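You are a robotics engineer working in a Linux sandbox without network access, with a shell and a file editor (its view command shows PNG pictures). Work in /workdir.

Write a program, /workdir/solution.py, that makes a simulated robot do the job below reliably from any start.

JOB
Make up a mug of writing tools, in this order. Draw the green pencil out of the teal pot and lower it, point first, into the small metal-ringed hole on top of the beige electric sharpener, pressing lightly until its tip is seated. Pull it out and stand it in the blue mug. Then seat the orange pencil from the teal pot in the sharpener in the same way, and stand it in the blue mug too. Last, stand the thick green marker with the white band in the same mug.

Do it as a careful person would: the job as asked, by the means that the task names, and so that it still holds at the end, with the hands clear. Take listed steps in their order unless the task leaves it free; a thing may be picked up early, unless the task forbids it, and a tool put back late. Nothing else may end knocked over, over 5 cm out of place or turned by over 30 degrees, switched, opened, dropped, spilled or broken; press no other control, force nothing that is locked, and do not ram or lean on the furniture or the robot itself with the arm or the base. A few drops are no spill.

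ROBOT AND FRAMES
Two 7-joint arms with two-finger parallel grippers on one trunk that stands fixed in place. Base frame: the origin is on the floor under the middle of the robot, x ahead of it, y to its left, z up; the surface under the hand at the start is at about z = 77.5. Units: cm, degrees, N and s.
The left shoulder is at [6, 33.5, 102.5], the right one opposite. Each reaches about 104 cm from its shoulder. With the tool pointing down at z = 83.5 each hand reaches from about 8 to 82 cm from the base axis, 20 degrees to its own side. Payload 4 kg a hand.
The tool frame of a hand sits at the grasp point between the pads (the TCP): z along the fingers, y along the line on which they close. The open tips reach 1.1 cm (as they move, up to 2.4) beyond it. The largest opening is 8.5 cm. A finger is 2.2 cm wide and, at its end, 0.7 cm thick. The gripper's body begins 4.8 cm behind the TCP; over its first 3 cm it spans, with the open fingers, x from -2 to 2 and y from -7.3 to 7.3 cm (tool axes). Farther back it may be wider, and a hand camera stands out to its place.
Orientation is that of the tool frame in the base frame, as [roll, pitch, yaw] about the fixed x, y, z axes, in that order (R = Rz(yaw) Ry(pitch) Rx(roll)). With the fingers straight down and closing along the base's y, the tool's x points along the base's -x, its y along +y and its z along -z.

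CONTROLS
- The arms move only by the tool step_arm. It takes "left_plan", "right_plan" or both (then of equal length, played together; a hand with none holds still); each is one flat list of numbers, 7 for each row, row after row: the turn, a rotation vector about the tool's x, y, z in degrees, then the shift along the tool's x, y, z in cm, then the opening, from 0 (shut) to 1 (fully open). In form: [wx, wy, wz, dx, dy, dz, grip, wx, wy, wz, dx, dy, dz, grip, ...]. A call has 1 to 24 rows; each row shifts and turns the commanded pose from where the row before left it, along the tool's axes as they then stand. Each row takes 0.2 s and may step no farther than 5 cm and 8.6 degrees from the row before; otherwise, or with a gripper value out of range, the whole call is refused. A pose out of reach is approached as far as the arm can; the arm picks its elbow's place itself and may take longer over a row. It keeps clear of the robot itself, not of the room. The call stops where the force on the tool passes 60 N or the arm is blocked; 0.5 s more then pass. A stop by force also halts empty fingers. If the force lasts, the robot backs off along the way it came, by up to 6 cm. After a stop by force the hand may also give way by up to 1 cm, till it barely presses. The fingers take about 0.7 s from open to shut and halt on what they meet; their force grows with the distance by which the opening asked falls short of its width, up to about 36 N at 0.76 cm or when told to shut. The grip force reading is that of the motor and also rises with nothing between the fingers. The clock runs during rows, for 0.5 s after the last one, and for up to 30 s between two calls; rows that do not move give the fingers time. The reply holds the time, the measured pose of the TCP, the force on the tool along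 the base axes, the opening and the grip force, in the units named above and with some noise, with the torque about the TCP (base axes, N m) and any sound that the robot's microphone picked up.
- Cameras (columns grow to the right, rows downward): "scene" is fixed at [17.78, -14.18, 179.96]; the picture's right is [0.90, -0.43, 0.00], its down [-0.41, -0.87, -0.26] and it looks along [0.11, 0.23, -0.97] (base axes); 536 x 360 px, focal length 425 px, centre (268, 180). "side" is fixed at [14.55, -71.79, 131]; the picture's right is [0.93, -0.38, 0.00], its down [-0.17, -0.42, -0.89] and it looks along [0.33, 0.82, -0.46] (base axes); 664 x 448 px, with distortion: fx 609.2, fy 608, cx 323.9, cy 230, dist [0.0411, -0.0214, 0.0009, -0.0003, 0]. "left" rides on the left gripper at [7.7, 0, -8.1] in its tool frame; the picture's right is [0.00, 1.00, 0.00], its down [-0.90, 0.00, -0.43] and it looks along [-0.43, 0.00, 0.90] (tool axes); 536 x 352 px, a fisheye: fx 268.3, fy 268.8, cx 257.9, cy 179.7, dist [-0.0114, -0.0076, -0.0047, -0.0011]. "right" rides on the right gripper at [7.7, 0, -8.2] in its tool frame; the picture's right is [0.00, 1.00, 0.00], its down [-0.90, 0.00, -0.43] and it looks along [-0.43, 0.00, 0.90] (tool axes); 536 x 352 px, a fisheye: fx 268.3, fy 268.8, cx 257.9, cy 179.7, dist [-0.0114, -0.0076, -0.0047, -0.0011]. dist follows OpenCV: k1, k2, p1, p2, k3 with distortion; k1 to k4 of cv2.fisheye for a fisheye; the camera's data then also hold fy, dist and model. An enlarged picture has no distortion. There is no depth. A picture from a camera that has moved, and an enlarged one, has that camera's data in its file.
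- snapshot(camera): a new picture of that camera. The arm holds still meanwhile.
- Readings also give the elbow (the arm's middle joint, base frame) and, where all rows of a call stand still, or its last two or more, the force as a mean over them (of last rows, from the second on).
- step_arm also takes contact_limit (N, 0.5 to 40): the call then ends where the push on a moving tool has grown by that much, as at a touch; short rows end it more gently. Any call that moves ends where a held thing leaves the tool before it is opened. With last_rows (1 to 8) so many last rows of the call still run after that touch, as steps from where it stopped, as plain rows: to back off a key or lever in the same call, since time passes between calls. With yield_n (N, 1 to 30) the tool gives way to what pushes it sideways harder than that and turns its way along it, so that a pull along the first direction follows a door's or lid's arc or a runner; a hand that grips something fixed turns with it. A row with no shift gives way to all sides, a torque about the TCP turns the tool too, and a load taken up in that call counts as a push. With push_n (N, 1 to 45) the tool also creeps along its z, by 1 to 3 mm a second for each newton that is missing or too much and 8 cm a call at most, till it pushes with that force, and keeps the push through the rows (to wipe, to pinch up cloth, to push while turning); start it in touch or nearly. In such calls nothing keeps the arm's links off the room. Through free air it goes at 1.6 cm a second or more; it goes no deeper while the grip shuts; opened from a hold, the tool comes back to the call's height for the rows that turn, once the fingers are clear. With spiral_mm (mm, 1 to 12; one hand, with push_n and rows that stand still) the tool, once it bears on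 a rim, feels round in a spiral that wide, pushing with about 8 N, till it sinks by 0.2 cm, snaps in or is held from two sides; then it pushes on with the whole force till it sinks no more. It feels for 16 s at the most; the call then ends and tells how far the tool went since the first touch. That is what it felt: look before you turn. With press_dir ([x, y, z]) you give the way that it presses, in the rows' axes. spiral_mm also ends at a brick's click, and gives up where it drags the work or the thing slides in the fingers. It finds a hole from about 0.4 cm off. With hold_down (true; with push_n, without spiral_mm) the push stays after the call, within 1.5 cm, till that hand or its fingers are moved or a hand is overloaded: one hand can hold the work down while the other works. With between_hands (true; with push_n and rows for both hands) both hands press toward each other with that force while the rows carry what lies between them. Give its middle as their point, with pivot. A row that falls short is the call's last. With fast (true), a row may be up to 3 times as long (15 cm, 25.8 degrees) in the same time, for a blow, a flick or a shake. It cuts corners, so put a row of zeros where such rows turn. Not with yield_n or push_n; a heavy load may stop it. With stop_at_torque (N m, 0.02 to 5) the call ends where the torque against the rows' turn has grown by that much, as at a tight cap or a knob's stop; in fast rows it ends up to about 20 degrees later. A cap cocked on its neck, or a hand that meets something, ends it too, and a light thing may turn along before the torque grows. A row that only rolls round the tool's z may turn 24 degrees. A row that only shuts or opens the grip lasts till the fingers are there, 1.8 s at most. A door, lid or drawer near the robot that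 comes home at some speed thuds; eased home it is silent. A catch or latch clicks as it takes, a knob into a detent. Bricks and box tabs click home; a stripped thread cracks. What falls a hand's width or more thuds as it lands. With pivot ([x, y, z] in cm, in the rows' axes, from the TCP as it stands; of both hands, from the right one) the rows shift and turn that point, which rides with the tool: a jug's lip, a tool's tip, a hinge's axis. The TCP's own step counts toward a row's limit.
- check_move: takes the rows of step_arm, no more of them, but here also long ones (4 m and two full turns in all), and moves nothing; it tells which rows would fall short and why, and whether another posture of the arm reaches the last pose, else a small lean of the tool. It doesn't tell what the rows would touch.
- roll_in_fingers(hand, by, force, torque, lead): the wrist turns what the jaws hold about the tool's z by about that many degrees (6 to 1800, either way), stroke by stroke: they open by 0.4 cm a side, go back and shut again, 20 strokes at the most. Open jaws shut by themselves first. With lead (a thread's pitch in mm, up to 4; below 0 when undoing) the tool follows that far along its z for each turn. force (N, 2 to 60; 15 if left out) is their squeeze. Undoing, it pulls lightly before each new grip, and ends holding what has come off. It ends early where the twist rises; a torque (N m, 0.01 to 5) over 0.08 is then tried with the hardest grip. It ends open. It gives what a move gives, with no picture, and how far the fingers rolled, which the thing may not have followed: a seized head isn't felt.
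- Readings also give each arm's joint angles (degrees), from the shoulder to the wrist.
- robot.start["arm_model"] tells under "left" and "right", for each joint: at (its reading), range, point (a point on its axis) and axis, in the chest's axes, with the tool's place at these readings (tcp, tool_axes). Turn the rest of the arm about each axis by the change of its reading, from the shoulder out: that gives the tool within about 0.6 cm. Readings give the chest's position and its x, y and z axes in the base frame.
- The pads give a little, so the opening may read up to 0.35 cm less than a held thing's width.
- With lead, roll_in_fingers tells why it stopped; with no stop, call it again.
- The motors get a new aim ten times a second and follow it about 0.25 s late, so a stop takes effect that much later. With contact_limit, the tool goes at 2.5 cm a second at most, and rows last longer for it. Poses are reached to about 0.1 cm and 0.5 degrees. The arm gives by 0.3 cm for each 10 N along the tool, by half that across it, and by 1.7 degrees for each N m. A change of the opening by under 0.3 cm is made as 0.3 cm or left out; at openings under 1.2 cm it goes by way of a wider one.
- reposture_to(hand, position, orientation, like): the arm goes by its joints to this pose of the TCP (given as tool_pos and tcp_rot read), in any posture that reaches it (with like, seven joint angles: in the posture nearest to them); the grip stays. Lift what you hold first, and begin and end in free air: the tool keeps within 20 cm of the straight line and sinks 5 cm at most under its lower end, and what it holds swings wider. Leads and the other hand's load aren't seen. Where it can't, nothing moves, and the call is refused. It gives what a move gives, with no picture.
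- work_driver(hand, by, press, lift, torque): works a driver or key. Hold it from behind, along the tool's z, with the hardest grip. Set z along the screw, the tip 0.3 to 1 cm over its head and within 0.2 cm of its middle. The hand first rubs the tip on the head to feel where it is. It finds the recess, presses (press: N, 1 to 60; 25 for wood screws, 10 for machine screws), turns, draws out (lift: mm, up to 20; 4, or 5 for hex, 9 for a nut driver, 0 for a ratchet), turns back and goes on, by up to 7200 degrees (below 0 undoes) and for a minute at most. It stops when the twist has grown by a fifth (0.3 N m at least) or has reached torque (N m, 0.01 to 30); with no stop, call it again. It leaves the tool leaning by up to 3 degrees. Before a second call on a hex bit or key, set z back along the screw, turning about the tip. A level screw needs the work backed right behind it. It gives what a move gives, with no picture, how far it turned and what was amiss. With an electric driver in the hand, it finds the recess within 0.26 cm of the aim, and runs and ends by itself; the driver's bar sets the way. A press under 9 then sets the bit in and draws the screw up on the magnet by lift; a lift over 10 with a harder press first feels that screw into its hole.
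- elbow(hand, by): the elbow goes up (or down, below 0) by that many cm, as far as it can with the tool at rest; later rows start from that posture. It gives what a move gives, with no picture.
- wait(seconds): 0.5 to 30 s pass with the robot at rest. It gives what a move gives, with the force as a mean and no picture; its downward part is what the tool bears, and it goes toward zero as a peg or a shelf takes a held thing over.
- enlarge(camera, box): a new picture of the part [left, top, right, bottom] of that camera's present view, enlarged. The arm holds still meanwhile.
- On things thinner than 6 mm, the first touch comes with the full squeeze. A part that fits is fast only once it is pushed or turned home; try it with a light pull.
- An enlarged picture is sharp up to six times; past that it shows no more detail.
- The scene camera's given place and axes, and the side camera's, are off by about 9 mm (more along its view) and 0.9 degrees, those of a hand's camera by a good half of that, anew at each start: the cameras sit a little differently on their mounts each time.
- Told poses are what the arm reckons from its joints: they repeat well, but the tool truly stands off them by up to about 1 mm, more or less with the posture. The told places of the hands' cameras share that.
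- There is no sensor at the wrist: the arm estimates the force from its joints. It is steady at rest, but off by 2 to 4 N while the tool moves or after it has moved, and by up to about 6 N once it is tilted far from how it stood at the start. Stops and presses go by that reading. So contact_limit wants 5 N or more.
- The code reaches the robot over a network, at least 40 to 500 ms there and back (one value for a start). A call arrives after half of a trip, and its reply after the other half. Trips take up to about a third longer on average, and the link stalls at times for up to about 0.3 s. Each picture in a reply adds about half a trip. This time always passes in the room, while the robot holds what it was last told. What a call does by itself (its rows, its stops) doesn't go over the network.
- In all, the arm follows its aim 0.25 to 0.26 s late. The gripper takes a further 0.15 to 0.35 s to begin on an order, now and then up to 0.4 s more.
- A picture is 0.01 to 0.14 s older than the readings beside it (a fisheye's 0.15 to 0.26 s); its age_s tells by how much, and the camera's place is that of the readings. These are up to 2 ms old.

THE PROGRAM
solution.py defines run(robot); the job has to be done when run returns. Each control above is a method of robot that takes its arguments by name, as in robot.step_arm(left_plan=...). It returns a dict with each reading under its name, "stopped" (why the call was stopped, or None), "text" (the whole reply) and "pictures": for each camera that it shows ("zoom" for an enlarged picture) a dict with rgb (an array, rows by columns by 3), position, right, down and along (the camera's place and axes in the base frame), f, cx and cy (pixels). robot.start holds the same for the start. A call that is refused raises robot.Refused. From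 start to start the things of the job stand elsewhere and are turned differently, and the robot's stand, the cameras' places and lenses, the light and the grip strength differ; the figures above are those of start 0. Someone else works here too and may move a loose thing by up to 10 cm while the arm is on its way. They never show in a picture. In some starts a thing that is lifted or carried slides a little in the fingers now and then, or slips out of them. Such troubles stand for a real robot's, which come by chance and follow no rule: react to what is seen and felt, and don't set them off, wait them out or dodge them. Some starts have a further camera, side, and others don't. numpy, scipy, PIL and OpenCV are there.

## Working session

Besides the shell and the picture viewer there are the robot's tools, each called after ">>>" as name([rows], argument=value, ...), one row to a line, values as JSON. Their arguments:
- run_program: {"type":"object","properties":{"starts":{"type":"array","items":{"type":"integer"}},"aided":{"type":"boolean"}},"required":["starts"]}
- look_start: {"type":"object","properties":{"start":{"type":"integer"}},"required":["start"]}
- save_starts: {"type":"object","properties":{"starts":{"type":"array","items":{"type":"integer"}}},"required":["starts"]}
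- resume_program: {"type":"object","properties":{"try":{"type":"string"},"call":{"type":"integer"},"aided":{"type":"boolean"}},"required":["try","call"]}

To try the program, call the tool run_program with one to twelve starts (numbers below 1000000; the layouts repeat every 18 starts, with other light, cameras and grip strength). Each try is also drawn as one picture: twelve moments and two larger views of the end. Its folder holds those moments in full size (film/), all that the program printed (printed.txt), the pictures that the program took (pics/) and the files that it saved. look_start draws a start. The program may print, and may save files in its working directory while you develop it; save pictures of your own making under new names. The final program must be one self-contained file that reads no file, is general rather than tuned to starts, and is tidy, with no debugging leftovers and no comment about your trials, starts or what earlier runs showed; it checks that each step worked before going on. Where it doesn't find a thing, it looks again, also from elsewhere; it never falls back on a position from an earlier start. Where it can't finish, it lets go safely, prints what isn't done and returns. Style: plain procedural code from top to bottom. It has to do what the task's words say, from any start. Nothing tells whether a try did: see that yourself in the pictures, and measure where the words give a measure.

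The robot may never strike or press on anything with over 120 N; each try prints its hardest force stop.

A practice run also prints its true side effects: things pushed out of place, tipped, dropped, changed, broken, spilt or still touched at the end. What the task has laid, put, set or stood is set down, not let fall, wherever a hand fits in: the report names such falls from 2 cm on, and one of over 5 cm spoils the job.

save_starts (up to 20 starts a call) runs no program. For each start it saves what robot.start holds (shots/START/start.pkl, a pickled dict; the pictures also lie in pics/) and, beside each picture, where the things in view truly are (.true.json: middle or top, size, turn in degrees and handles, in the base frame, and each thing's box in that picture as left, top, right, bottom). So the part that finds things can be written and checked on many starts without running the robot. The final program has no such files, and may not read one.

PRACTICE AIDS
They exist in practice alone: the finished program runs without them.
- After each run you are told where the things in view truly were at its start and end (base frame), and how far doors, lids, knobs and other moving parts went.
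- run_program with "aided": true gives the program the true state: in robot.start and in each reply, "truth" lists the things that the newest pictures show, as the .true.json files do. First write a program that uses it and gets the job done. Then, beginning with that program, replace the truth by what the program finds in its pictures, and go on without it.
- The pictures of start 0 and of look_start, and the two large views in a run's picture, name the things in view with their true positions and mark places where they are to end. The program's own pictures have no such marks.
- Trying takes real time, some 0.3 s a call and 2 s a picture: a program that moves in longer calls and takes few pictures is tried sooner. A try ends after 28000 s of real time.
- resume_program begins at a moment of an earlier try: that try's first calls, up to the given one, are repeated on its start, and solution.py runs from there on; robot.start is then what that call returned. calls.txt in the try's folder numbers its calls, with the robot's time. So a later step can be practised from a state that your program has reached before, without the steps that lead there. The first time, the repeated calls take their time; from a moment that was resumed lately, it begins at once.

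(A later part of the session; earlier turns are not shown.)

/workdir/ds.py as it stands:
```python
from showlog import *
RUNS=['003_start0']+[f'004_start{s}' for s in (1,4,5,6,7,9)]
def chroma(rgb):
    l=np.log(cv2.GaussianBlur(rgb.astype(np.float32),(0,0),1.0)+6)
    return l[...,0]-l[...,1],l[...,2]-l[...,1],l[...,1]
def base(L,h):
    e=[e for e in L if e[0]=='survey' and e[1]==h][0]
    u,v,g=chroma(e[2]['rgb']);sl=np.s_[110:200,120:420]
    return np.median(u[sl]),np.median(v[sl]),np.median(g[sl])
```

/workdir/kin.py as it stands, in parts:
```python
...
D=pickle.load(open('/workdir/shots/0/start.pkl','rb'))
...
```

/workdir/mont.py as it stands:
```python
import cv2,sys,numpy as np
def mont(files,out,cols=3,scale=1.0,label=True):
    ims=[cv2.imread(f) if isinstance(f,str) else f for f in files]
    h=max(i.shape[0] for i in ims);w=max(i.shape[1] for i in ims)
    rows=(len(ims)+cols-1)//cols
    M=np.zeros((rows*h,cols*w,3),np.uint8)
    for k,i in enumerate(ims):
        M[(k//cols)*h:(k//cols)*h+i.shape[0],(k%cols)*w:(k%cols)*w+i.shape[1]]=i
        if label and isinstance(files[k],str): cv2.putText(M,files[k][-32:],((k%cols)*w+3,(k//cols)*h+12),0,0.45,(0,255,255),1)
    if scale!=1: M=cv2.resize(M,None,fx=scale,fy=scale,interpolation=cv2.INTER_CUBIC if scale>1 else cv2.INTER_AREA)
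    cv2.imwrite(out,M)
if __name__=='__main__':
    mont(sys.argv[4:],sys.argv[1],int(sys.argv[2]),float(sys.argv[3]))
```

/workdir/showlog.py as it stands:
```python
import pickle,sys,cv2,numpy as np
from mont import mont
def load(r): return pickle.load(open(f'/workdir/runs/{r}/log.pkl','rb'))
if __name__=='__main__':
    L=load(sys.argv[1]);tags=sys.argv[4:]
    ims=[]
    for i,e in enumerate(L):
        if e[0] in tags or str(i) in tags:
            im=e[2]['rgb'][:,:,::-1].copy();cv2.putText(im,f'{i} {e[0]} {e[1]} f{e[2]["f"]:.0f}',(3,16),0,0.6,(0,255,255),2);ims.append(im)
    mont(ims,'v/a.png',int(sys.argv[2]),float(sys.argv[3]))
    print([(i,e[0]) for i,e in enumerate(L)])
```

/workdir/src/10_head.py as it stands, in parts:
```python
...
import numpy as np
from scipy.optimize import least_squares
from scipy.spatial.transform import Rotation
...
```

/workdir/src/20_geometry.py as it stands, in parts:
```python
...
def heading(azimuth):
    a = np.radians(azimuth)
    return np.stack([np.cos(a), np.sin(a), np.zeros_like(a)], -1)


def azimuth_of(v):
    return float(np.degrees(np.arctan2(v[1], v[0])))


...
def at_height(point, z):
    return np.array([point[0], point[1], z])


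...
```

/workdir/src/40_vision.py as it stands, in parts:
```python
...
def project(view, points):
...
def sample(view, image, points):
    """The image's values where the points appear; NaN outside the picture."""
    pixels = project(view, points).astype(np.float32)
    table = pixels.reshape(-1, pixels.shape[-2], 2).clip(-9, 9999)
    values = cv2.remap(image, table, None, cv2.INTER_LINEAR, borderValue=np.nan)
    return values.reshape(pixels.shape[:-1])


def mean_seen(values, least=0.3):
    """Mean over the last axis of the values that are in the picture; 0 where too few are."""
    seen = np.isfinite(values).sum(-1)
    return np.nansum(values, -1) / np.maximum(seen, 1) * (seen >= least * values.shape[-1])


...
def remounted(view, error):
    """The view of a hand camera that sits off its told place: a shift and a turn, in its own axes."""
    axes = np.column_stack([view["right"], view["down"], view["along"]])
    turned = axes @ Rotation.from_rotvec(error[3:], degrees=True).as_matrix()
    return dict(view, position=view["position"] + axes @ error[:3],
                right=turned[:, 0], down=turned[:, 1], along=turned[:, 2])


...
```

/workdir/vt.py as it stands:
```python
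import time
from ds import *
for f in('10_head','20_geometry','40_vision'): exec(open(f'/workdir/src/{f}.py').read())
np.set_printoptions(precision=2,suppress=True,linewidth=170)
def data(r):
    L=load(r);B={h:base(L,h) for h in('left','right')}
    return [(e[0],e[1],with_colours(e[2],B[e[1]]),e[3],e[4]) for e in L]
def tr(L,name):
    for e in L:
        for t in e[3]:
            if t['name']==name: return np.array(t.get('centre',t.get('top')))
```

```bash
cd /workdir && python3 - <<'E'
s=open('src/40_vision.py').read()
old=s[s.index("    pixels = project(view, points).astype"):s.index("def mean_seen")]
new='''    pixels = project(view, points)
    values = map_coordinates(image, pixels.reshape(-1, 2).T[::-1], order=1, cval=np.nan)
    return values.reshape(pixels.shape[:-1])


'''
s=s.replace(old,new)
open('src/40_vision.py','w').write(s)
s=open('src/10_head.py').read()
s=s.replace("from scipy.optimize","from scipy.ndimage import map_coordinates\nfrom scipy.optimize")
open('src/10_head.py','w').write(s)
E
python3 t2.py; nproc
```

```text
== 003_start0
 survey mug None 0.3 ring [-0.05 -0.07]0.74 0.5 | false: None None
 pot [0.1 0.3]1.03 [0.  0.1]0.98 [ 0. -0.]1.10 [-0.1  0.3]1.09 [ 0.2 -0.3]1.14
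 mug [ 0.1 -0.2]0.82 [-0.2  0.1]0.61 [ 0.2 -0.1]0.73 [ 0.2 -0.1]0.81 [ 0.2 -0.2]0.96 [0.1 0.2]0.61 [ 0.2 -0.1]0.52 [ 0.  -0.2]0.74 [ 0.1 -0.1]0.82 [ 0.1 -0.2]0.97 [ 0.1 -0.1]0.70 [ 0.1 -0.2]0.94 [ 0.  -0.2]0.77 [ 0.1 -0.1]0.81 [ 0.1 -0.2]0.96
 ring right [0.02 0.  ]0.79 [ 0.05 -0.  ]0.67 [ 0.01 -0.01]0.79 [0.04 0.02]0.67
 ring left [ 0.48 -0.35]0.87 [ 0.46 -0.35]0.88 [ 0.5  -0.33]0.87 [ 0.5  -0.34]0.88
 marker (array([-0.1 ,  6.8 ,  0.05]), array([-0., -1.,  0.]), 0.84) 0.2 None marker (array([0.3 , 6.8 , 0.05]), array([-0., -1.,  0.]), 0.81) 0.2 None
== 004_start1
 survey mug [-0.2 -0.1]0.46 0.1 ring [ 0.1  -0.24]0.71 0.3 | false: None None
 pot [-0.3  0.1]1.00 [0.2 0.2]1.12 [-0.2  0.2]1.04 [ 0.1 -0.4]1.13 [-0.2  0.1]1.10
 mug [-0.2  0. ]0.75 [-0.2  0. ]0.47 [-0.1 -0.2]0.91 [-0.1 -0.1]0.79 [-0.1 -0.3]0.70 [-0.2 -0.2]0.86 None [ 0.4 -0.4]0.83 [-0.1 -0.2]0.87
 ring right [-0.13 -0.1 ]0.76 [-0.16 -0.13]0.72 [-0.15 -0.11]0.76 [-0.14 -0.13]0.69
 ring left [-0.5  -0.04]0.83 [-0.5  -0.05]0.85 [-0.53 -0.04]0.85 [-0.54 -0.04]0.84
 marker (array([0.1 , 6.8 , 0.05]), array([-0., -1.,  0.]), 0.84) 0.2 None marker (array([0.1 , 6.8 , 0.05]), array([-0., -1.,  0.]), 0.8) 0.2 None
== 004_start4
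 survey mug None 0.1 ring [-0.55 -0.17]0.67 0.3 | false: None [29.1 12.4]0.61
 pot [0.1 0.2]1.00 [-0.1 -0.1]1.13 [-0.2 -0. ]1.01 [ 0.4 -0.5]1.14 [0.2 0.1]1.10
 mug [ 0.  -0.1]0.46 None [ 0.1 -0.6]0.81 [ 0.  -0.1]0.82 [ 0.1 -0.2]0.62 [ 0.1 -0.6]0.93 None [ 0.3 -0.2]0.67 [ 0.1 -0.6]0.92
 ring right [-0.11 -0.23]0.74 [-0.13 -0.2 ]0.70 [-0.11 -0.22]0.75 [-0.15 -0.21]0.71
 ring left [-0.96  0.39]0.82 [-0.95  0.39]0.82 [-0.97  0.4 ]0.81 [-0.97  0.4 ]0.82
 marker (array([0.1 , 6.6 , 0.05]), array([-0., -1.,  0.]), 0.85) 0.2 None marker (array([-0.3 ,  6.8 ,  0.05]), array([-0., -1.,  0.]), 0.83) 0.2 None
== 004_start5
 survey mug None 0.1 ring None 0.3 | false: None None
 pot [-0.2  0.1]0.99 [ 0.1 -0.2]1.10 [-0.1  0.3]1.02 [ 0.3 -0.3]1.08 [-0.1  0.1]1.11
 mug None None [ 0.2 -0.4]0.77 [ 0.  -0.1]0.62 [-0.1 -0.1]0.54 [ 0.2 -0.3]0.76 None [ 0.3 -0.1]0.76 [ 0.2 -0.4]0.67
 ring right [-0.07 -0.12]0.75 [-0.11 -0.1 ]0.68 [-0.09 -0.09]0.76 [-0.09 -0.13]0.72
 ring left [ 0.42 -0.59]0.88 [ 0.41 -0.58]0.88 [ 0.41 -0.56]0.87 [ 0.41 -0.56]0.85
 marker (array([0.3 , 6.8 , 0.05]), array([-0., -1.,  0.]), 0.84) 0.2 None marker (array([0.3 , 6.8 , 0.05]), array([-0., -1.,  0.]), 0.77) 0.2 None
== 004_start6
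 survey mug [ 0.3 -0.9]0.58 0.1 ring [-0.02 -0.09]0.67 0.3 | false: None None
 pot [-0.3  0.3]0.99 [0.2 0.3]1.13 [-0.3  0.4]1.02 [ 0.2 -0.3]1.13 [-0.2  0.3]1.10
 mug [0.1 0. ]0.90 [0.1 0. ]0.91 [-1.6  2.8]0.92 [-1.8  3. ]0.64 [-1.8  3. ]0.46 [-1.7  2.9]0.91 [-1.6  3. ]0.95 [-1.6  3. ]0.97 [-1.6  3. ]0.96
 ring right [-0.15  0.08]0.77 [-0.17  0.01]0.69 [-0.12  0.05]0.76 [-0.14  0.01]0.68
 ring left [ 0.16 -0.76]0.87 [ 0.17 -0.74]0.86 [ 0.13 -0.76]0.86 [ 0.13 -0.75]0.87
 marker (array([0.1 , 7.  , 0.05]), array([-0., -1.,  0.]), 0.84) 0.2 None marker (array([0.1 , 7.  , 0.05]), array([-0., -1.,  0.]), 0.8) 0.2 None
== 004_start7
 survey mug None 0.1 ring [-0.13 -0.03]0.65 0.3 | false: None [35.7  0.5]1.02
 pot [-0.1  0.1]1.00 [ 0.1 -0.2]1.07 [-0.1 -0. ]1.01 [ 0.5 -0.5]1.11 [-0.1  0. ]1.08
 mug [0.3 0. ]0.51 [ 0.4 -0.2]0.52 [ 0.2 -0.5]0.90 [0.3 0. ]0.78 [ 0.3 -0.1]0.65 [ 0.2 -0.5]0.90 [ 0.3 -0.3]0.65 [ 0.3 -0.3]0.89 [ 0.2 -0.5]0.89
 ring right [ 0.12 -0.27]0.75 [ 0.1  -0.29]0.68 [ 0.11 -0.28]0.73 [ 0.11 -0.32]0.68
 ring left [-0.19 -0.33]0.88 [-0.2  -0.33]0.89 [-0.23 -0.33]0.87 [-0.23 -0.33]0.90
 marker (array([0.1 , 6.8 , 0.05]), array([-0., -1.,  0.]), 0.83) 0.2 None marker (array([0.1 , 6.8 , 0.05]), array([-0., -1.,  0.]), 0.82) 0.2 None
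== 004_start9
 survey mug [-0.7  0.9]0.72 0.1 ring [-0.02  0.1 ]0.73 0.3 | false: None None
 pot [-0.2  0.3]1.00 [-0.1 -0. ]1.12 [-0.3  0.1]1.00 [-0.1 -0.3]1.05 [-0.2  0.2]1.11
 mug [-0.2  0.2]0.81 [ 0.  -0.1]0.68 [-0.1 -0.4]1.00 [-0.1  0.2]0.80 [0. 0.]0.73 [-0.1 -0.4]1.00 None [-0.1 -0.1]0.91 [-0.1 -0.3]0.99
 ring right [-0.09  0.13]0.74 [-0.07  0.12]0.68 [-0.1   0.13]0.75 [-0.08  0.09]0.65
 ring left [-0.57  0.88]0.82 [-0.57  0.88]0.81 [-0.58  0.87]0.81 [-0.58  0.87]0.81
 marker (array([-0.1 ,  6.8 ,  0.05]), array([-0., -1.,  0.]), 0.85) 0.2 None marker (array([-0.1 ,  6.8 ,  0.05]), array([-0., -1.,  0.]), 0.81) 0.2 None
2
```

```bash
cd /workdir && python3 showlog.py 004_start5 6 0.5 survey surveyback pot pre pre2 at lifted held hole seated mug inmug marker | cut -c1-1500
```

```text
[(0, 'survey'), (1, 'survey'), (2, 'survey'), (3, 'surveyback'), (4, 'pot'), (5, 'pot'), (6, 'pot'), (7, 'pre'), (8, 'pre2'), (9, 'at'), (10, 'lifted'), (11, 'held'), (12, 'held'), (13, 'hole'), (14, 'hole'), (15, 'holeL'), (16, 'held'), (17, 'held'), (18, 'hole'), (19, 'hole'), (20, 'seated'), (21, 'seated'), (22, 'out'), (23, 'mug'), (24, 'mugn'), (25, 'mug'), (26, 'inmug'), (27, 'pot'), (28, 'pot'), (29, 'pot'), (30, 'pre'), (31, 'pre2'), (32, 'at'), (33, 'lifted'), (34, 'held'), (35, 'held'), (36, 'hole'), (37, 'hole'), (38, 'holeL'), (39, 'held'), (40, 'held'), (41, 'hole'), (42, 'hole'), (43, 'seated'), (44, 'seated'), (45, 'out'), (46, 'mug'), (47, 'mugn'), (48, 'mug'), (49, 'inmug'), (50, 'marker'), (51, 'marker'), (52, 'markern'), (53, 'mlifted'), (54, 'mheld'), (55, 'mheld'), (56, 'mug'), (57, 'mugn'), (58, 'mug'), (59, 'inmug')]
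```

View /workdir/v/a.png

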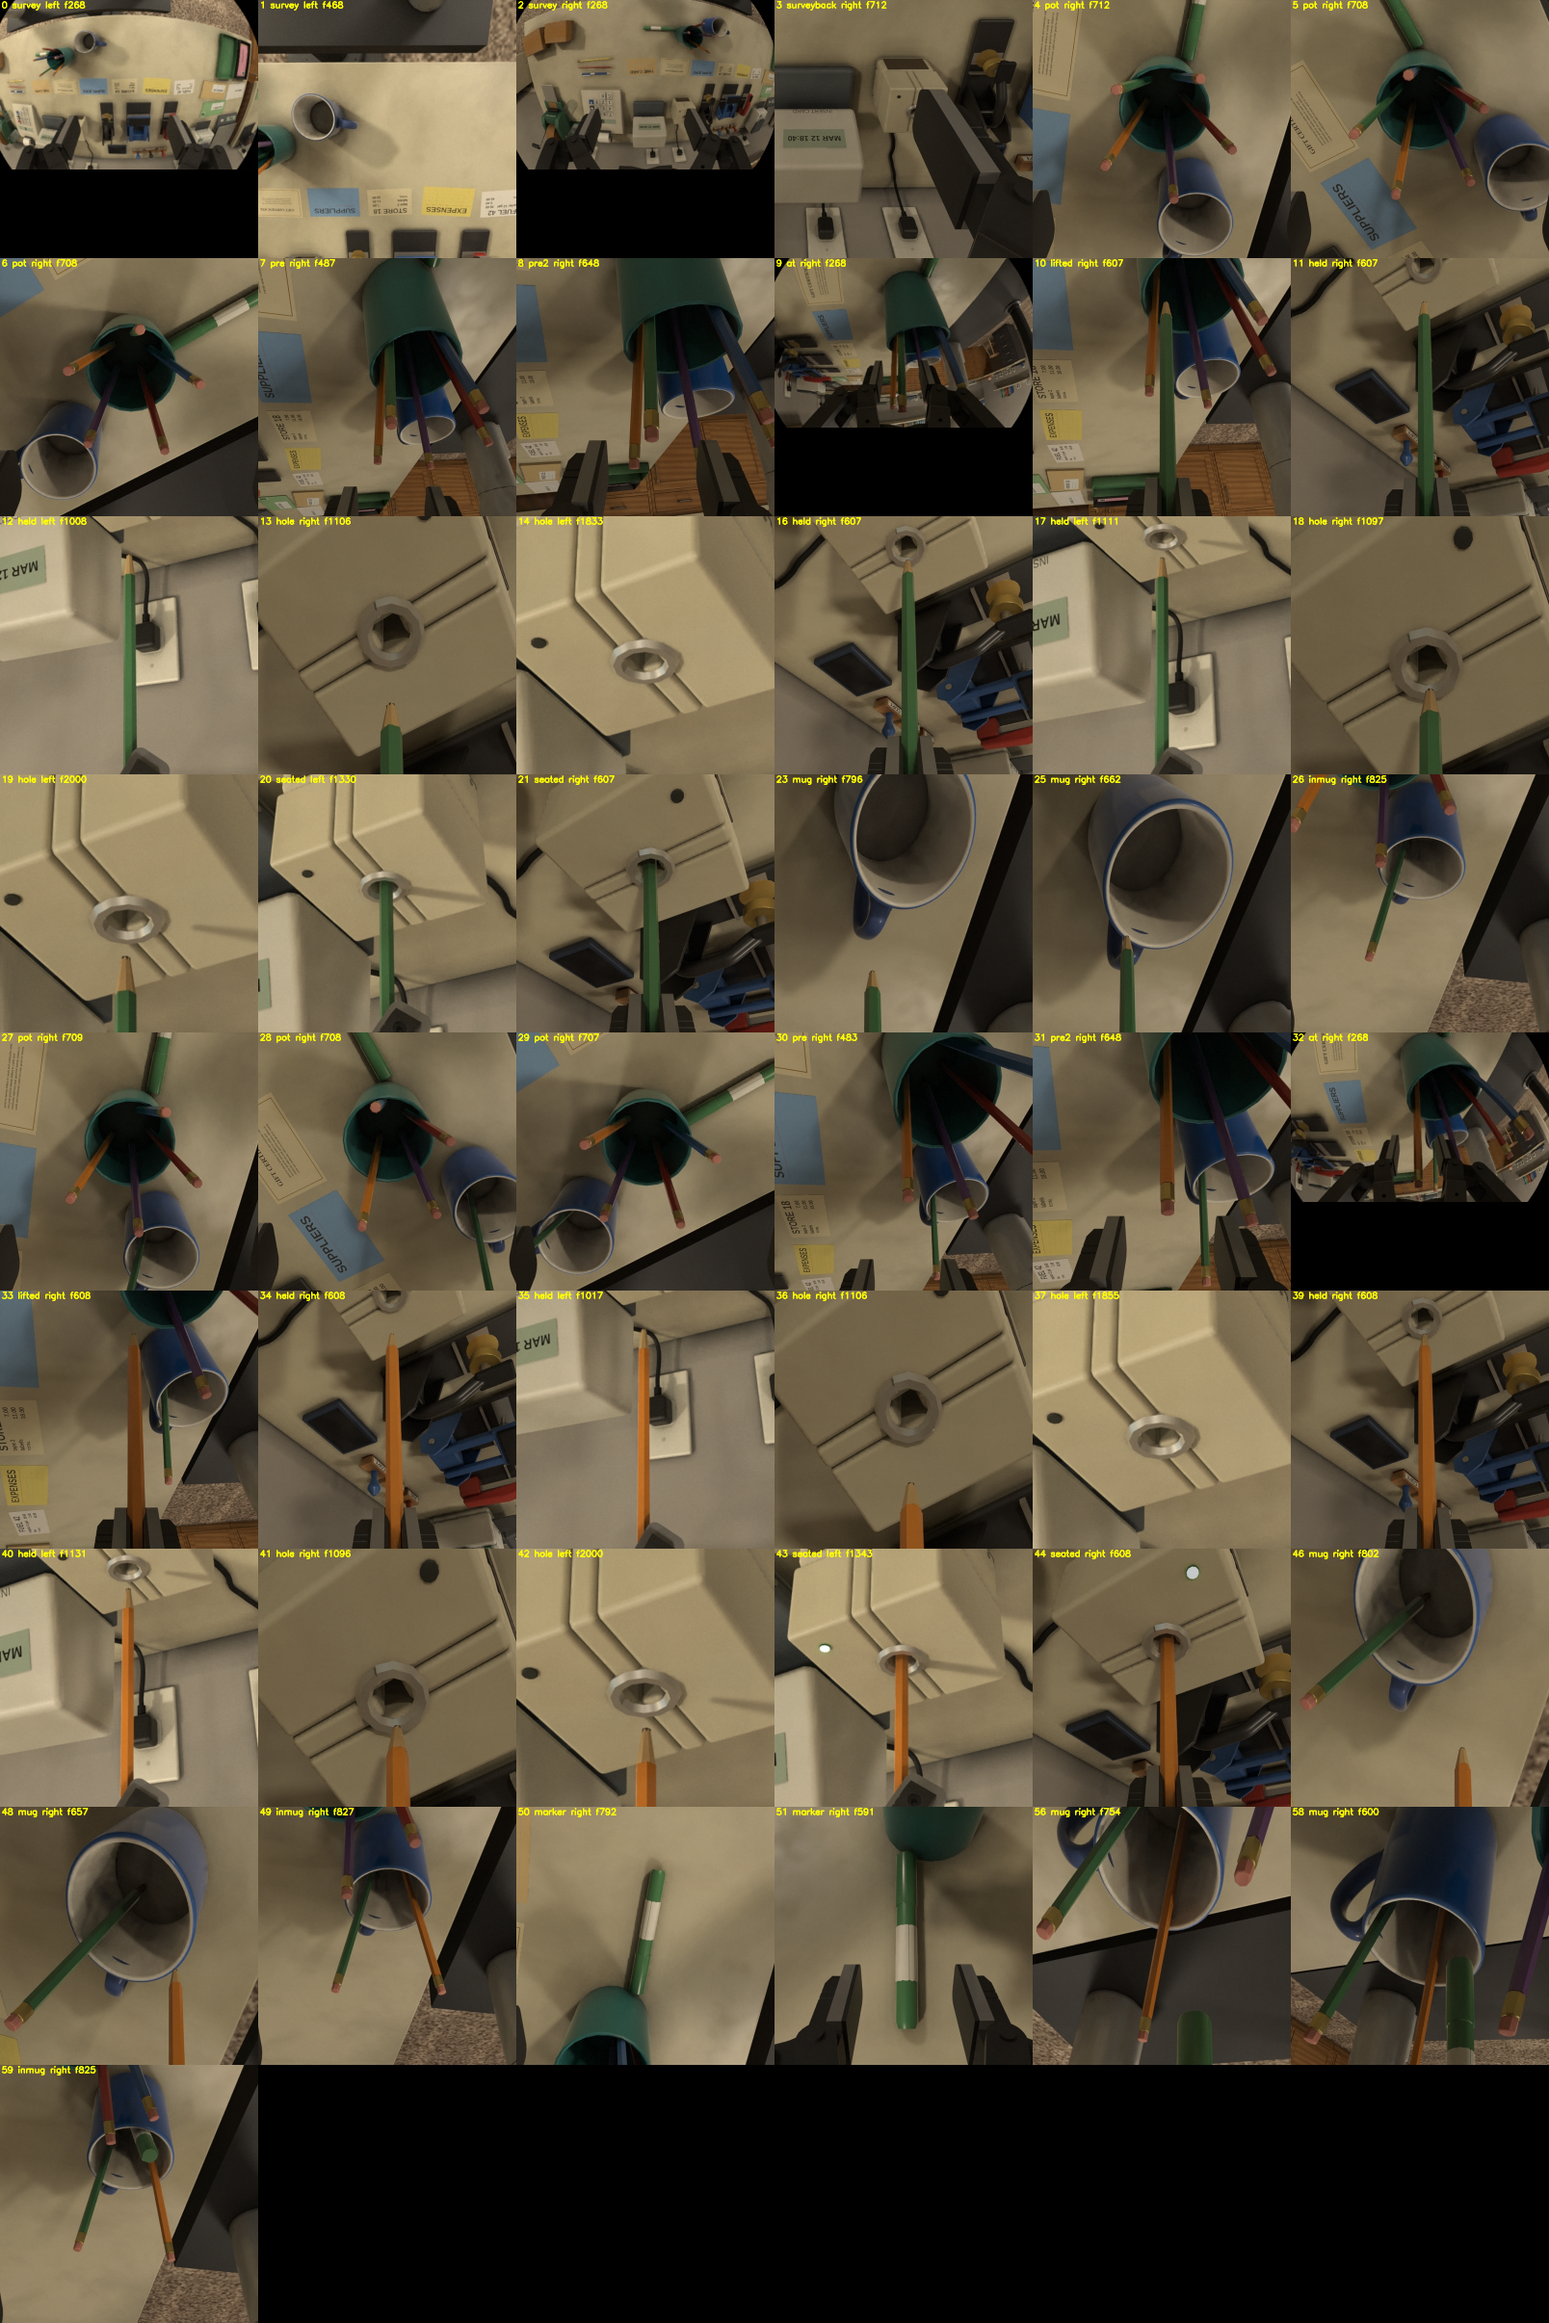

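```bash
cd /workdir && python3 - <<'E'
from ds import *
ims=[]
for r in RUNS:
    L=load(r)
    for i,e in enumerate(L):
        if e[0]=='seated':
            im=e[2]['rgb'][:,:,::-1].copy();cv2.putText(im,f'{r} {i} z{e[4][0][2]:.2f}',(3,26),0,0.9,(0,255,255),2);ims.append(im)
mont(ims,'v/a.png',8,0.4)
E
for r in 003_start0 004_start1 004_start4 004_start5 004_start6 004_start7 004_start9; do echo == $r; grep -E "^tip|^force|STOP" runs/$r/printed.txt | head -24 | cut -c1-120; done
```

```text
== 003_start0
STOP stopped in row 8 (right hand): the force on the tool changed by as much as was asked; the commanded pose now lies o
force [0.13, 0.07, 0.27]
tip [75.02623286 -3.03110134 87.58407375] force [-0.05, -0.12, 2.59]
tip [75.02623286 -3.01110134 87.57407375] force [-0.61, -0.66, 5.52]
STOP stopped in row 13 (right hand): the force on the tool changed by as much as was asked; the commanded pose now lies 
tip [29.22698159 32.37445168 78.27034076] force [-0.7, 1.11, 0.97]
force [0.16, 1.8, -1.57]
tip [75.09687229 -2.94781265 83.41155169] force [-0.47, 2.14, -1.65]
tip [75.09399314 -2.97011999 83.13162065] force [-0.47, 1.4, -1.01]
tip [75.13687229 -2.96781265 82.98155169] force [-0.53, 0.58, -0.74]
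tip [75.12399314 -2.99011999 82.66162065] force [-0.99, 0.48, -1.19]
tip [75.08687229 -2.98781265 82.58155169] force [-0.9, -0.04, 2.18]
tip [75.10867066 -2.98633059 82.58164642] force [-1.06, -0.14, 5.34]
STOP stopped in row 13 (right hand): the force on the tool changed by as much as was asked; the commanded pose now lies 
tip [27.17454259 32.06984442 78.45719318] force [-0.53, 1.5, 0.42]
STOP stopped in row 15 (right hand): the force on the tool changed by as much as was asked; the commanded pose now lies 
tip [28.40451924 30.67238189 78.36235053] force [0.7, -0.01, 0.27]
== 004_start1
force [-1.07, -0.49, 0.22]
tip [69.90181845 -2.83303648 83.21024133] force [-0.82, -0.94, 0.15]
tip [69.91181845 -2.86303648 82.98024133] force [-2.26, -1.84, -0.09]
tip [69.90185874 -2.85313799 82.73024133] force [-0.53, -2.28, -0.12]
tip [69.91185874 -2.84313799 82.52024133] force [-0.95, -1.42, -0.49]
tip [69.96365747 -2.83155255 82.48013699] force [-0.83, -1.03, 2.49]
tip [69.98365747 -2.84155255 82.48013699] force [-1.55, -1.42, 5.78]
tip [24.50943941 12.99784704 77.66652833] force [0.54, -0.01, -0.94]
force [-1.04, -1.71, -1.19]
tip [70.10753515 -2.87799109 83.27354356] force [-1.76, -0.68, -1.27]
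tip [70.11753515 -2.89799109 83.03354356] force [-0.78, -1.16, 0.26]
tip [70.11753515 -2.86799109 82.80354356] force [-1.93, -1.31, -0.51]
tip [70.12753515 -2.88799109 82.59354356] force [-0.4, -1.62, 0.62]
tip [70.11753515 -2.85799109 82.50354356] force [-2.51, -0.99, 4.07]
STOP stopped in row 14 (right hand): the force on the tool changed by as much as was asked; the commanded pose now lies 
tip [22.51341712 12.71891597 78.28760371] force [-1.55, -2.39, -1.03]
STOP stopped in row 12 (right hand): the force on the tool changed by as much as was asked; the commanded pose now lies 
tip [23.86148771 11.34042998 78.30649815] force [0.93, -0.83, -1.51]
== 004_start4
force [-0.75, 2.56, -0.31]
tip [70.12918483 -2.95516708 83.24435634] force [-0.18, 2.18, 0.49]
tip [70.12918483 -2.96516708 83.03435634] force [-1.62, 1.37, 0.15]
tip [70.12918483 -2.97516708 82.80435634] force [-1.08, 1.1, 1.13]
tip [70.13918483 -2.93516708 82.51435634] force [0.05, 2.43, 0.19]
tip [70.17199226 -2.91280406 82.44446571] force [-0.29, 0.78, 3.1]
tip [70.20094716 -2.91377534 82.44462578] force [-0.73, 0.54, 5.29]
STOP stopped in row 16 (right hand): the force on the tool changed by as much as was asked; the commanded pose now lies 
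tip [37.79418263  8.44086673 78.23805955] force [-0.19, 2.27, 0.32]
force [-1.52, 0.93, 0.66]
tip [70.01338749 -3.01537277 83.38669039] force [-1.08, 0.97, 0.02]
tip [70.01338749 -3.02537277 83.16669039] force [-1.63, 1.56, -0.35]
tip [70.02338749 -3.03537277 82.99669039] force [-1.21, 1.75, 0.39]
tip [70.00338749 -3.04537277 82.69669039] force [-1.04, 1.41, 0.92]
tip [70.00338749 -3.02537277 82.49669039] force [-2.99, 1.12, 1.01]
tip [70.02512198 -3.00391844 82.47682328] force [-2.23, 1.05, 5.33]
STOP stopped in row 14 (right hand): the force on the tool changed by as much as was asked; the commanded pose now lies 
tip [35.78666427  8.19467072 78.30485292] force [-2.48, 0.28, -1.08]
STOP stopped in row 14 (right hand): the force on the tool changed by as much as was asked; the commanded pose now lies 
tip [37.08261443  6.79104983 78.26154841] force [-2.34, 2.43, -0.21]
== 004_start5
force [0.99, 1.89, 0.55]
tip [70.05503042  2.05515721 83.23007533] force [0.59, 2.78, -0.25]
tip [70.09503042  2.05515721 83.00007533] force [0.62, 2.49, 0.81]
tip [70.10503042  2.04515721 82.78007533] force [2.54, 2.5, 0.86]
tip [70.06503042  2.08515721 82.53007533] force [1.92, 3.29, 0.65]
tip [70.09403168  2.07417426 82.49009275] force [1.17, 2.92, 3.7]
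tip [70.09412912  2.07416393 82.49009275] force [0.86, 2.68, 5.76]
STOP stopped in row 16 (right hand): the force on the tool changed by as much as was asked; the commanded pose now lies 
tip [31.59322541 12.47137399 78.24966884] force [1.01, 2.75, -0.85]
force [1.24, 1.35, 0.79]
tip [70.04574435  2.02050013 83.40123251] force [2.12, 2.11, 0.78]
tip [70.05574435  2.01050013 83.12123251] force [1.11, 1.75, 0.44]
tip [70.09574435  2.03050013 82.90123251] force [0.87, 2.59, -0.67]
tip [70.08574435  2.02050013 82.68123251] force [0.65, 2.77, 0.1]
tip [70.08465831  2.01962887 82.48134319] force [0.79, 2.12, 1.56]
tip [70.08465831  2.01962887 82.48134319] force [0.47, 1.98, 4.2]
tip [29.62020308 12.0510827  77.69134488] force [0.18, 2.45, 0.26]
STOP stopped in row 7 (right hand): the arm was blocked (hand on something outside); the commanded pose is now the measu
STOP stopped in row 24 (right hand): the force on the tool changed by as much as was asked; the commanded pose now lies 
tip [30.60275565 12.12182552 81.03752801] force [0.87, 2.14, -1.0]
== 004_start6
force [0.29, -0.76, -0.46]
tip [70.07959627 -2.92174275 83.37499395] force [0.46, -1.17, -0.23]
tip [70.06959627 -2.90174275 83.17499395] force [0.15, -1.74, 0.16]
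tip [70.06959627 -2.90174275 82.94499395] force [0.77, -1.48, -1.01]
tip [70.08959627 -2.93174275 82.67499395] force [-0.69, -2.35, -0.11]
tip [70.0425238  -2.86953103 82.45516672] force [0.72, -2.75, -0.37]
tip [70.0525238  -2.86953103 82.45516672] force [0.12, -2.98, 2.99]
tip [70.09141675 -2.88050919 82.4451423 ] force [-0.34, -3.23, 5.19]
tip [38.06094677 38.94739709 77.38810997] force [1.19, -2.52, 0.85]
force [0.53, -1.29, -0.51]
tip [70.10245    -3.04657482 83.30071515] force [0.17, -1.74, -1.0]
tip [70.10245    -3.04657482 83.09071515] force [0.41, -0.54, -0.43]
tip [70.12242095 -2.98671869 82.76071515] force [0.58, -1.98, -0.11]
tip [70.11242095 -3.01671869 82.55071515] force [-0.06, -2.44, -0.54]
tip [70.11529626 -2.98414587 82.49078375] force [-0.8, -1.68, 2.64]
tip [70.12812172 -2.98138443 82.49089771] force [-1.06, -1.84, 4.99]
STOP stopped in row 17 (right hand): the force on the tool changed by as much as was asked; the commanded pose now lies 
tip [34.39707443 41.95127598 78.230604  ] force [-0.24, -1.79, -1.77]
tip [42.13083336 27.33859342 92.15146095] force [0.99, -3.37, -2.41]
== 004_start7
STOP stopped in row 8 (right hand): the force on the tool changed by as much as was asked; the commanded pose now lies o
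force [1.36, -3.06, 1.43]
tip [69.97282531 -7.96719277 87.49209885] force [1.13, -3.21, 4.01]
STOP stopped in row 12 (right hand): the force on the tool changed by as much as was asked; the commanded pose now lies 
tip [32.08751358 20.27922285 78.23868632] force [1.31, -3.72, 1.14]
force [0.5, -2.29, 0.94]
tip [70.00748953 -7.93634809 83.37164117] force [2.03, -3.67, 2.03]
tip [69.99748953 -7.93634809 83.15164117] force [1.34, -2.39, 1.51]
tip [69.97748953 -7.93634809 82.95164117] force [1.36, -2.12, 1.96]
tip [69.99756578 -7.94627397 82.68164117] force [1.03, -0.63, 1.73]
tip [70.01649379 -7.94726929 82.5115706 ] force [0.68, -2.11, 2.56]
tip [70.02649379 -7.94726929 82.5115706 ] force [0.11, -2.29, 5.89]
tip [30.08038145 19.87783135 77.72661207] force [1.31, -2.73, 0.96]
STOP stopped in row 15 (right hand): the force on the tool changed by as much as was asked; the commanded pose now lies 
tip [31.29553683 18.52792687 78.24485503] force [-0.02, -3.39, 0.46]
== 004_start9
STOP stopped in row 8 (right hand): the force on the tool changed by as much as was asked; the commanded pose now lies o
force [-0.44, -0.41, 1.01]
tip [69.9789862  -2.98809187 87.57102268] force [-0.73, -0.56, 3.55]
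tip [69.99792826 -2.99915168 87.57119399] force [-1.15, -0.83, 6.75]
STOP stopped in row 13 (right hand): the force on the tool changed by as much as was asked; the commanded pose now lies 
tip [24.85468494  6.79716257 78.3986491 ] force [0.18, 0.87, 1.63]
force [-0.09, -0.38, 0.7]
tip [70.02312195 -2.95716873 83.4058972 ] force [0.19, -0.19, 1.18]
tip [70.02312195 -2.93716873 83.1858972 ] force [-0.83, -0.91, 0.66]
tip [69.99312195 -2.95716873 82.9458972 ] force [-0.47, -1.01, 0.92]
tip [70.00312195 -2.93716873 82.7358972 ] force [-0.7, -1.4, 0.17]
tip [70.05492302 -2.92569113 82.72604446] force [-0.73, -1.56, 3.64]
tip [70.07492302 -2.89569113 82.72604446] force [-1.11, -1.58, 5.74]
STOP stopped in row 13 (right hand): the force on the tool changed by as much as was asked; the commanded pose now lies 
tip [22.82028702  6.41354363 78.38554145] force [-0.47, 0.69, 2.16]
STOP stopped in row 12 (right hand): the force on the tool changed by as much as was asked; the commanded pose now lies 
tip [24.17216982  4.99301168 78.45797707] force [0.96, 0.91, 2.63]
```

View /workdir/v/a.png

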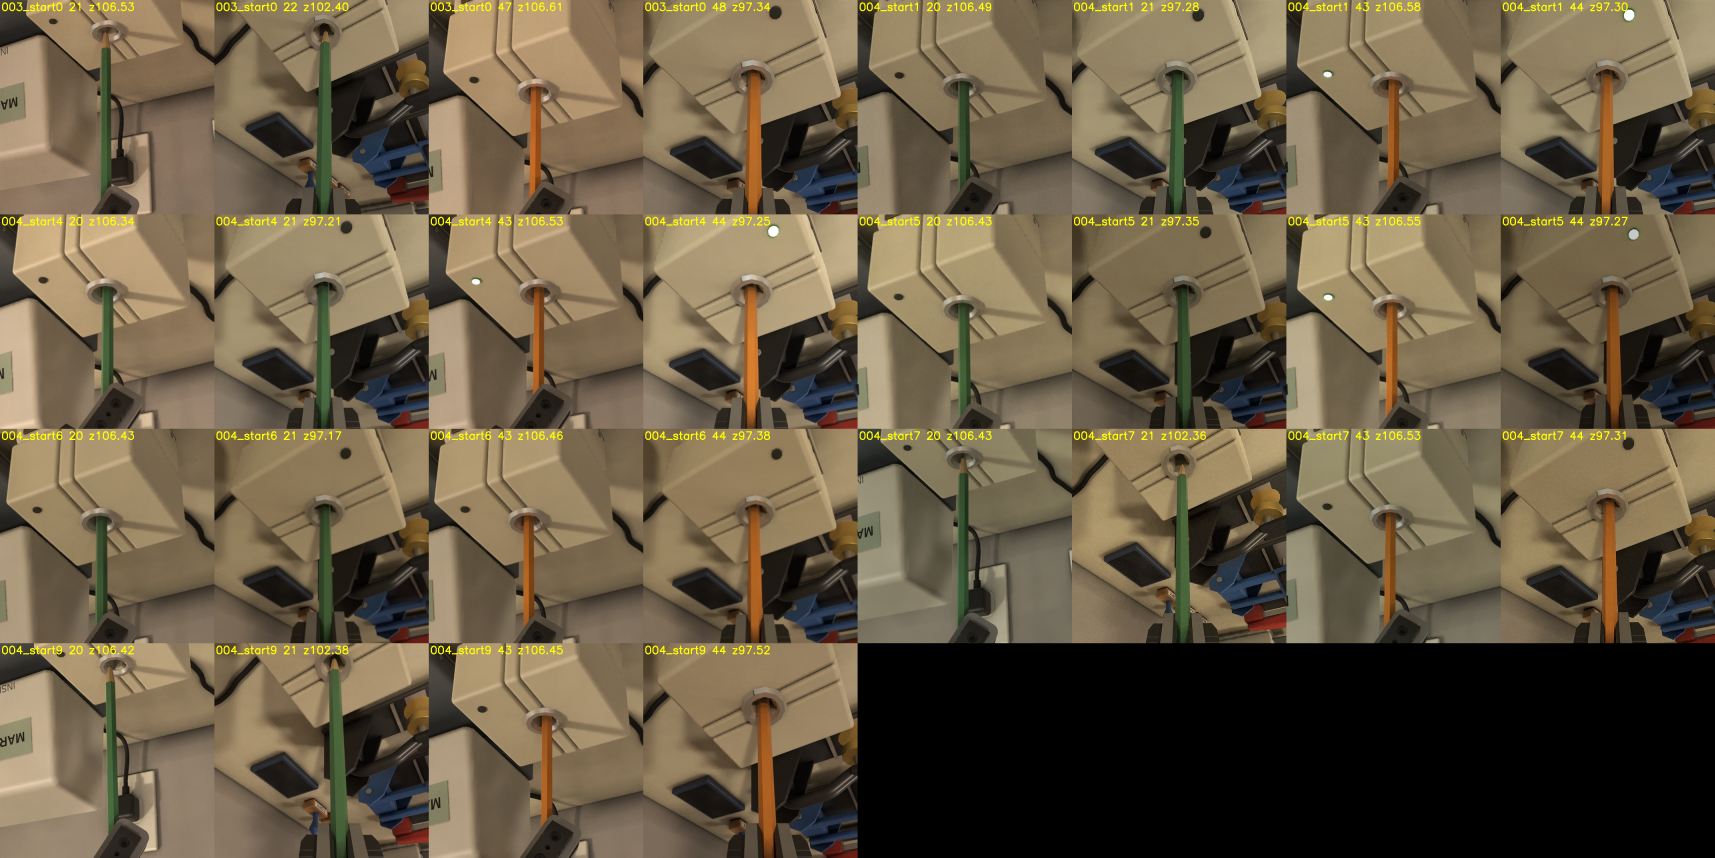

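```bash
cd /workdir && cat > t3.py <<'E'
from vt import *
ERR=pickle.load(open('err.pkl','rb'))
radii=np.arange(2.8,4.9,0.1)
print('r     ',radii)
for r in RUNS[:4]:
    L=data(r);L=[(a,h,remounted(v,ERR[r]) if h=='right' else v,t,p) for a,h,v,t,p in L]
    mug=at_height(tr(L,'mug blue'),87)
    for e in [e for e in L if e[0] in('mug','inmug')][:3]:
        v=e[2];az=azimuth_of(v['position']-mug)
        for nm,turns in(('near',np.arange(-50,50,5.)),('far',np.arange(120,240,5.))):
            pr=sample(v,v['blueness'],mug+radii[None,:,None]*heading(az+turns)[:,None])
            with np.errstate(all='ignore'): print(nm.ljust(6),np.nanmedian(pr,0) if np.isfinite(pr).any(0).all() else 'out')
e=L[4];print({k:(x if k not in('rgb','redness','blueness') else 0) for k,x in e[2].items()});print(e[4])
import kin;print(kin.D['arm_model']['right']);print(kin.D['pictures']['right'].keys())
E
python3 t3.py
```

```text
r      [2.8 2.9 3.  3.1 3.2 3.3 3.4 3.5 3.6 3.7 3.8 3.9 4.  4.1 4.2 4.3 4.4 4.5 4.6 4.7 4.8 4.9]
near   [0.07 0.08 0.08 0.08 0.08 0.08 0.08 0.08 0.07 0.15 0.36 0.6  0.59 0.5  0.48 0.47 0.49 0.46 0.46 0.44 0.42 0.41]
far    [0.07 0.07 0.07 0.08 0.08 0.07 0.07 0.07 0.06 0.08 0.12 0.24 0.35 0.17 0.05 0.04 0.04 0.04 0.05 0.04 0.05 0.05]
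near   [0.08 0.08 0.09 0.09 0.09 0.09 0.09 0.1  0.08 0.12 0.31 0.59 0.55 0.3  0.27 0.27 0.29 0.29 0.29 0.31 0.32 0.32]
far    [0.07 0.07 0.07 0.07 0.07 0.07 0.07 0.08 0.07 0.08 0.1  0.16 0.34 0.25 0.04 0.03 0.04 0.05 0.05 0.06 0.06 0.05]
near   [0.08 0.07 0.08 0.09 0.09 0.09 0.09 0.07 0.11 0.18 0.39 0.56 0.54 0.42 0.39 0.37 0.36 0.34 0.35 0.33 0.33 0.33]
far    [0.06 0.06 0.06 0.06 0.07 0.07 0.07 0.07 0.07 0.09 0.11 0.16 0.22 0.15 0.07 0.04 0.04 0.04 0.04 0.04 0.04 0.04]
near   [0.09 0.09 0.09 0.1  0.1  0.1  0.1  0.07 0.12 0.18 0.51 0.55 0.2  0.15 0.14 0.14 0.13 0.12 0.12 0.1  0.06 0.03]
far    [0.07 0.07 0.07 0.07 0.07 0.07 0.07 0.07 0.07 0.08 0.15 0.32 0.4  0.18 0.17 0.17 0.17 0.17 0.17 0.17 0.17 0.17]
near   [0.08 0.08 0.09 0.09 0.09 0.09 0.09 0.09 0.08 0.12 0.3  0.6  0.56 0.27 0.23 0.22 0.18 0.17 0.15 0.14 0.14 0.17]
far    [0.07 0.07 0.07 0.07 0.07 0.07 0.07 0.07 0.07 0.1  0.22 0.36 0.23 0.16 0.16 0.15 0.16 0.16 0.16 0.16 0.16 0.16]
near   [0.09 0.09 0.09 0.09 0.09 0.09 0.08 0.08 0.06 0.13 0.27 0.48 0.6  0.63 0.63 0.63 0.65 0.66 0.66 0.66 0.65 0.65]
far    [0.07 0.07 0.07 0.07 0.07 0.07 0.07 0.08 0.1  0.13 0.14 0.14 0.08 0.04 0.03 0.03 0.03 0.03 0.03 0.03 0.03 0.03]
near   [0.08 0.08 0.09 0.09 0.09 0.09 0.09 0.09 0.09 0.09 0.12 0.22 0.49 0.45 0.23 0.19 0.17 0.14 0.13 0.11 0.11 0.08]
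far    [0.06 0.07 0.07 0.07 0.07 0.07 0.07 0.07 0.15 0.31 0.16 0.04 0.03 0.04 0.04 0.04 0.04 0.03 0.04 0.04 0.04 0.04]
near   [0.07 0.07 0.08 0.09 0.09 0.09 0.09 0.09 0.09 0.08 0.12 0.21 0.55 0.56 0.32 0.26 0.24 0.21 0.19 0.17 0.14 0.17]
far    [0.07 0.07 0.07 0.07 0.08 0.07 0.07 0.08 0.12 0.22 0.15 0.05 0.04 0.04 0.03 0.03 0.03 0.03 0.03 0.03 0.03 0.02]
near   [0.09 0.09 0.09 0.09 0.08 0.08 0.09 0.08 0.07 0.06 0.07 0.17 0.31 0.54 0.6  0.58 0.54 0.53 0.49 0.45 0.44 0.43]
far    [ 0.1   0.1   0.1   0.09  0.09  0.09  0.1   0.11  0.1   0.04  0.01 -0.   -0.01 -0.   -0.   -0.   -0.   -0.   -0.   -0.   -0.   -0.  ]
near   [0.07 0.08 0.08 0.08 0.08 0.08 0.08 0.08 0.07 0.11 0.14 0.36 0.59 0.35 0.17 0.15 0.15 0.13 0.14 0.14 0.11 0.11]
far    [0.07 0.07 0.07 0.07 0.06 0.06 0.06 0.06 0.09 0.18 0.36 0.13 0.02 0.01 0.01 0.01 0.01 0.01 0.01 0.01 0.02 0.01]
near   [0.06 0.06 0.06 0.07 0.07 0.08 0.07 0.08 0.06 0.12 0.27 0.59 0.56 0.26 0.22 0.22 0.22 0.22 0.19 0.18 0.17 0.17]
far    [0.07 0.07 0.07 0.07 0.07 0.07 0.06 0.07 0.08 0.13 0.26 0.19 0.02 0.   0.   0.01 0.   0.01 0.   0.   0.   0.  ]
near   [0.09 0.08 0.08 0.07 0.07 0.07 0.06 0.06 0.04 0.09 0.19 0.35 0.55 0.61 0.61 0.59 0.59 0.58 0.57 0.57 0.58 0.57]
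far    [0.08 0.08 0.08 0.08 0.08 0.08 0.1  0.12 0.14 0.11 0.05 0.03 0.03 0.03 0.03 0.03 0.03 0.03 0.03 0.03 0.03 0.03]
{'position': array([ 37.57,  -7.8 , 117.93]), 'right': array([-0.98, -0.18,  0.  ]), 'down': array([-0.17,  0.94,  0.3 ]), 'along': array([-0.05,  0.29, -0.95]), 'f': 711.8, 'cx': 272.2, 'cy': 265.1, 'age_s': 0.186, 'rgb': 0, 'redness': 0, 'blueness': 0}
(array([ 36.16,  -1.42, 108.26]), array([[ 0.18, -0.98,  0.03],
       [-0.97, -0.18, -0.14],
       [ 0.14,  0.  , -0.99]]))
{'at': [-1.44, 14.52, -33.97, 75.51, 8.09, 92.18, 148.62], 'range': [[-175.0, 175.0], [-126.0, 126.0], [-175.0, 175.0], [2.0, 145.0], [-175.0, 175.0], [-117.0, 117.0], [-175.0, 175.0]], 'point': [[6.0, -33.0, -12.84], [5.99, -33.54, 0.0], [11.24, -34.31, 20.37], [16.18, -33.9, 40.82], [33.64, -22.53, 41.77], [42.67, -17.01, 42.2], [42.7, -16.98, 25.45]], 'axis': [[0.0, 0.0, 1.0], [0.0252, 0.9997, 0.0], [-0.2506, 0.0063, -0.9681], [-0.5199, 0.8427, 0.1401], [-0.8534, -0.5197, -0.041], [-0.5201, 0.8541, -0.0006], [-0.0027, -0.001, 1.0]], 'slides': [False, False, False, False, False, False, False], 'tcp': [42.74, -16.97, 11.25], 'tool_axes': [[-1.0, 0.0008, -0.0027], [0.0008, 1.0, 0.001], [0.0027, 0.001, -1.0]]}
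dict_keys(['position', 'right', 'down', 'along', 'f', 'cx', 'cy', 'fy', 'dist', 'model', 'age_s', 'rgb'])
```

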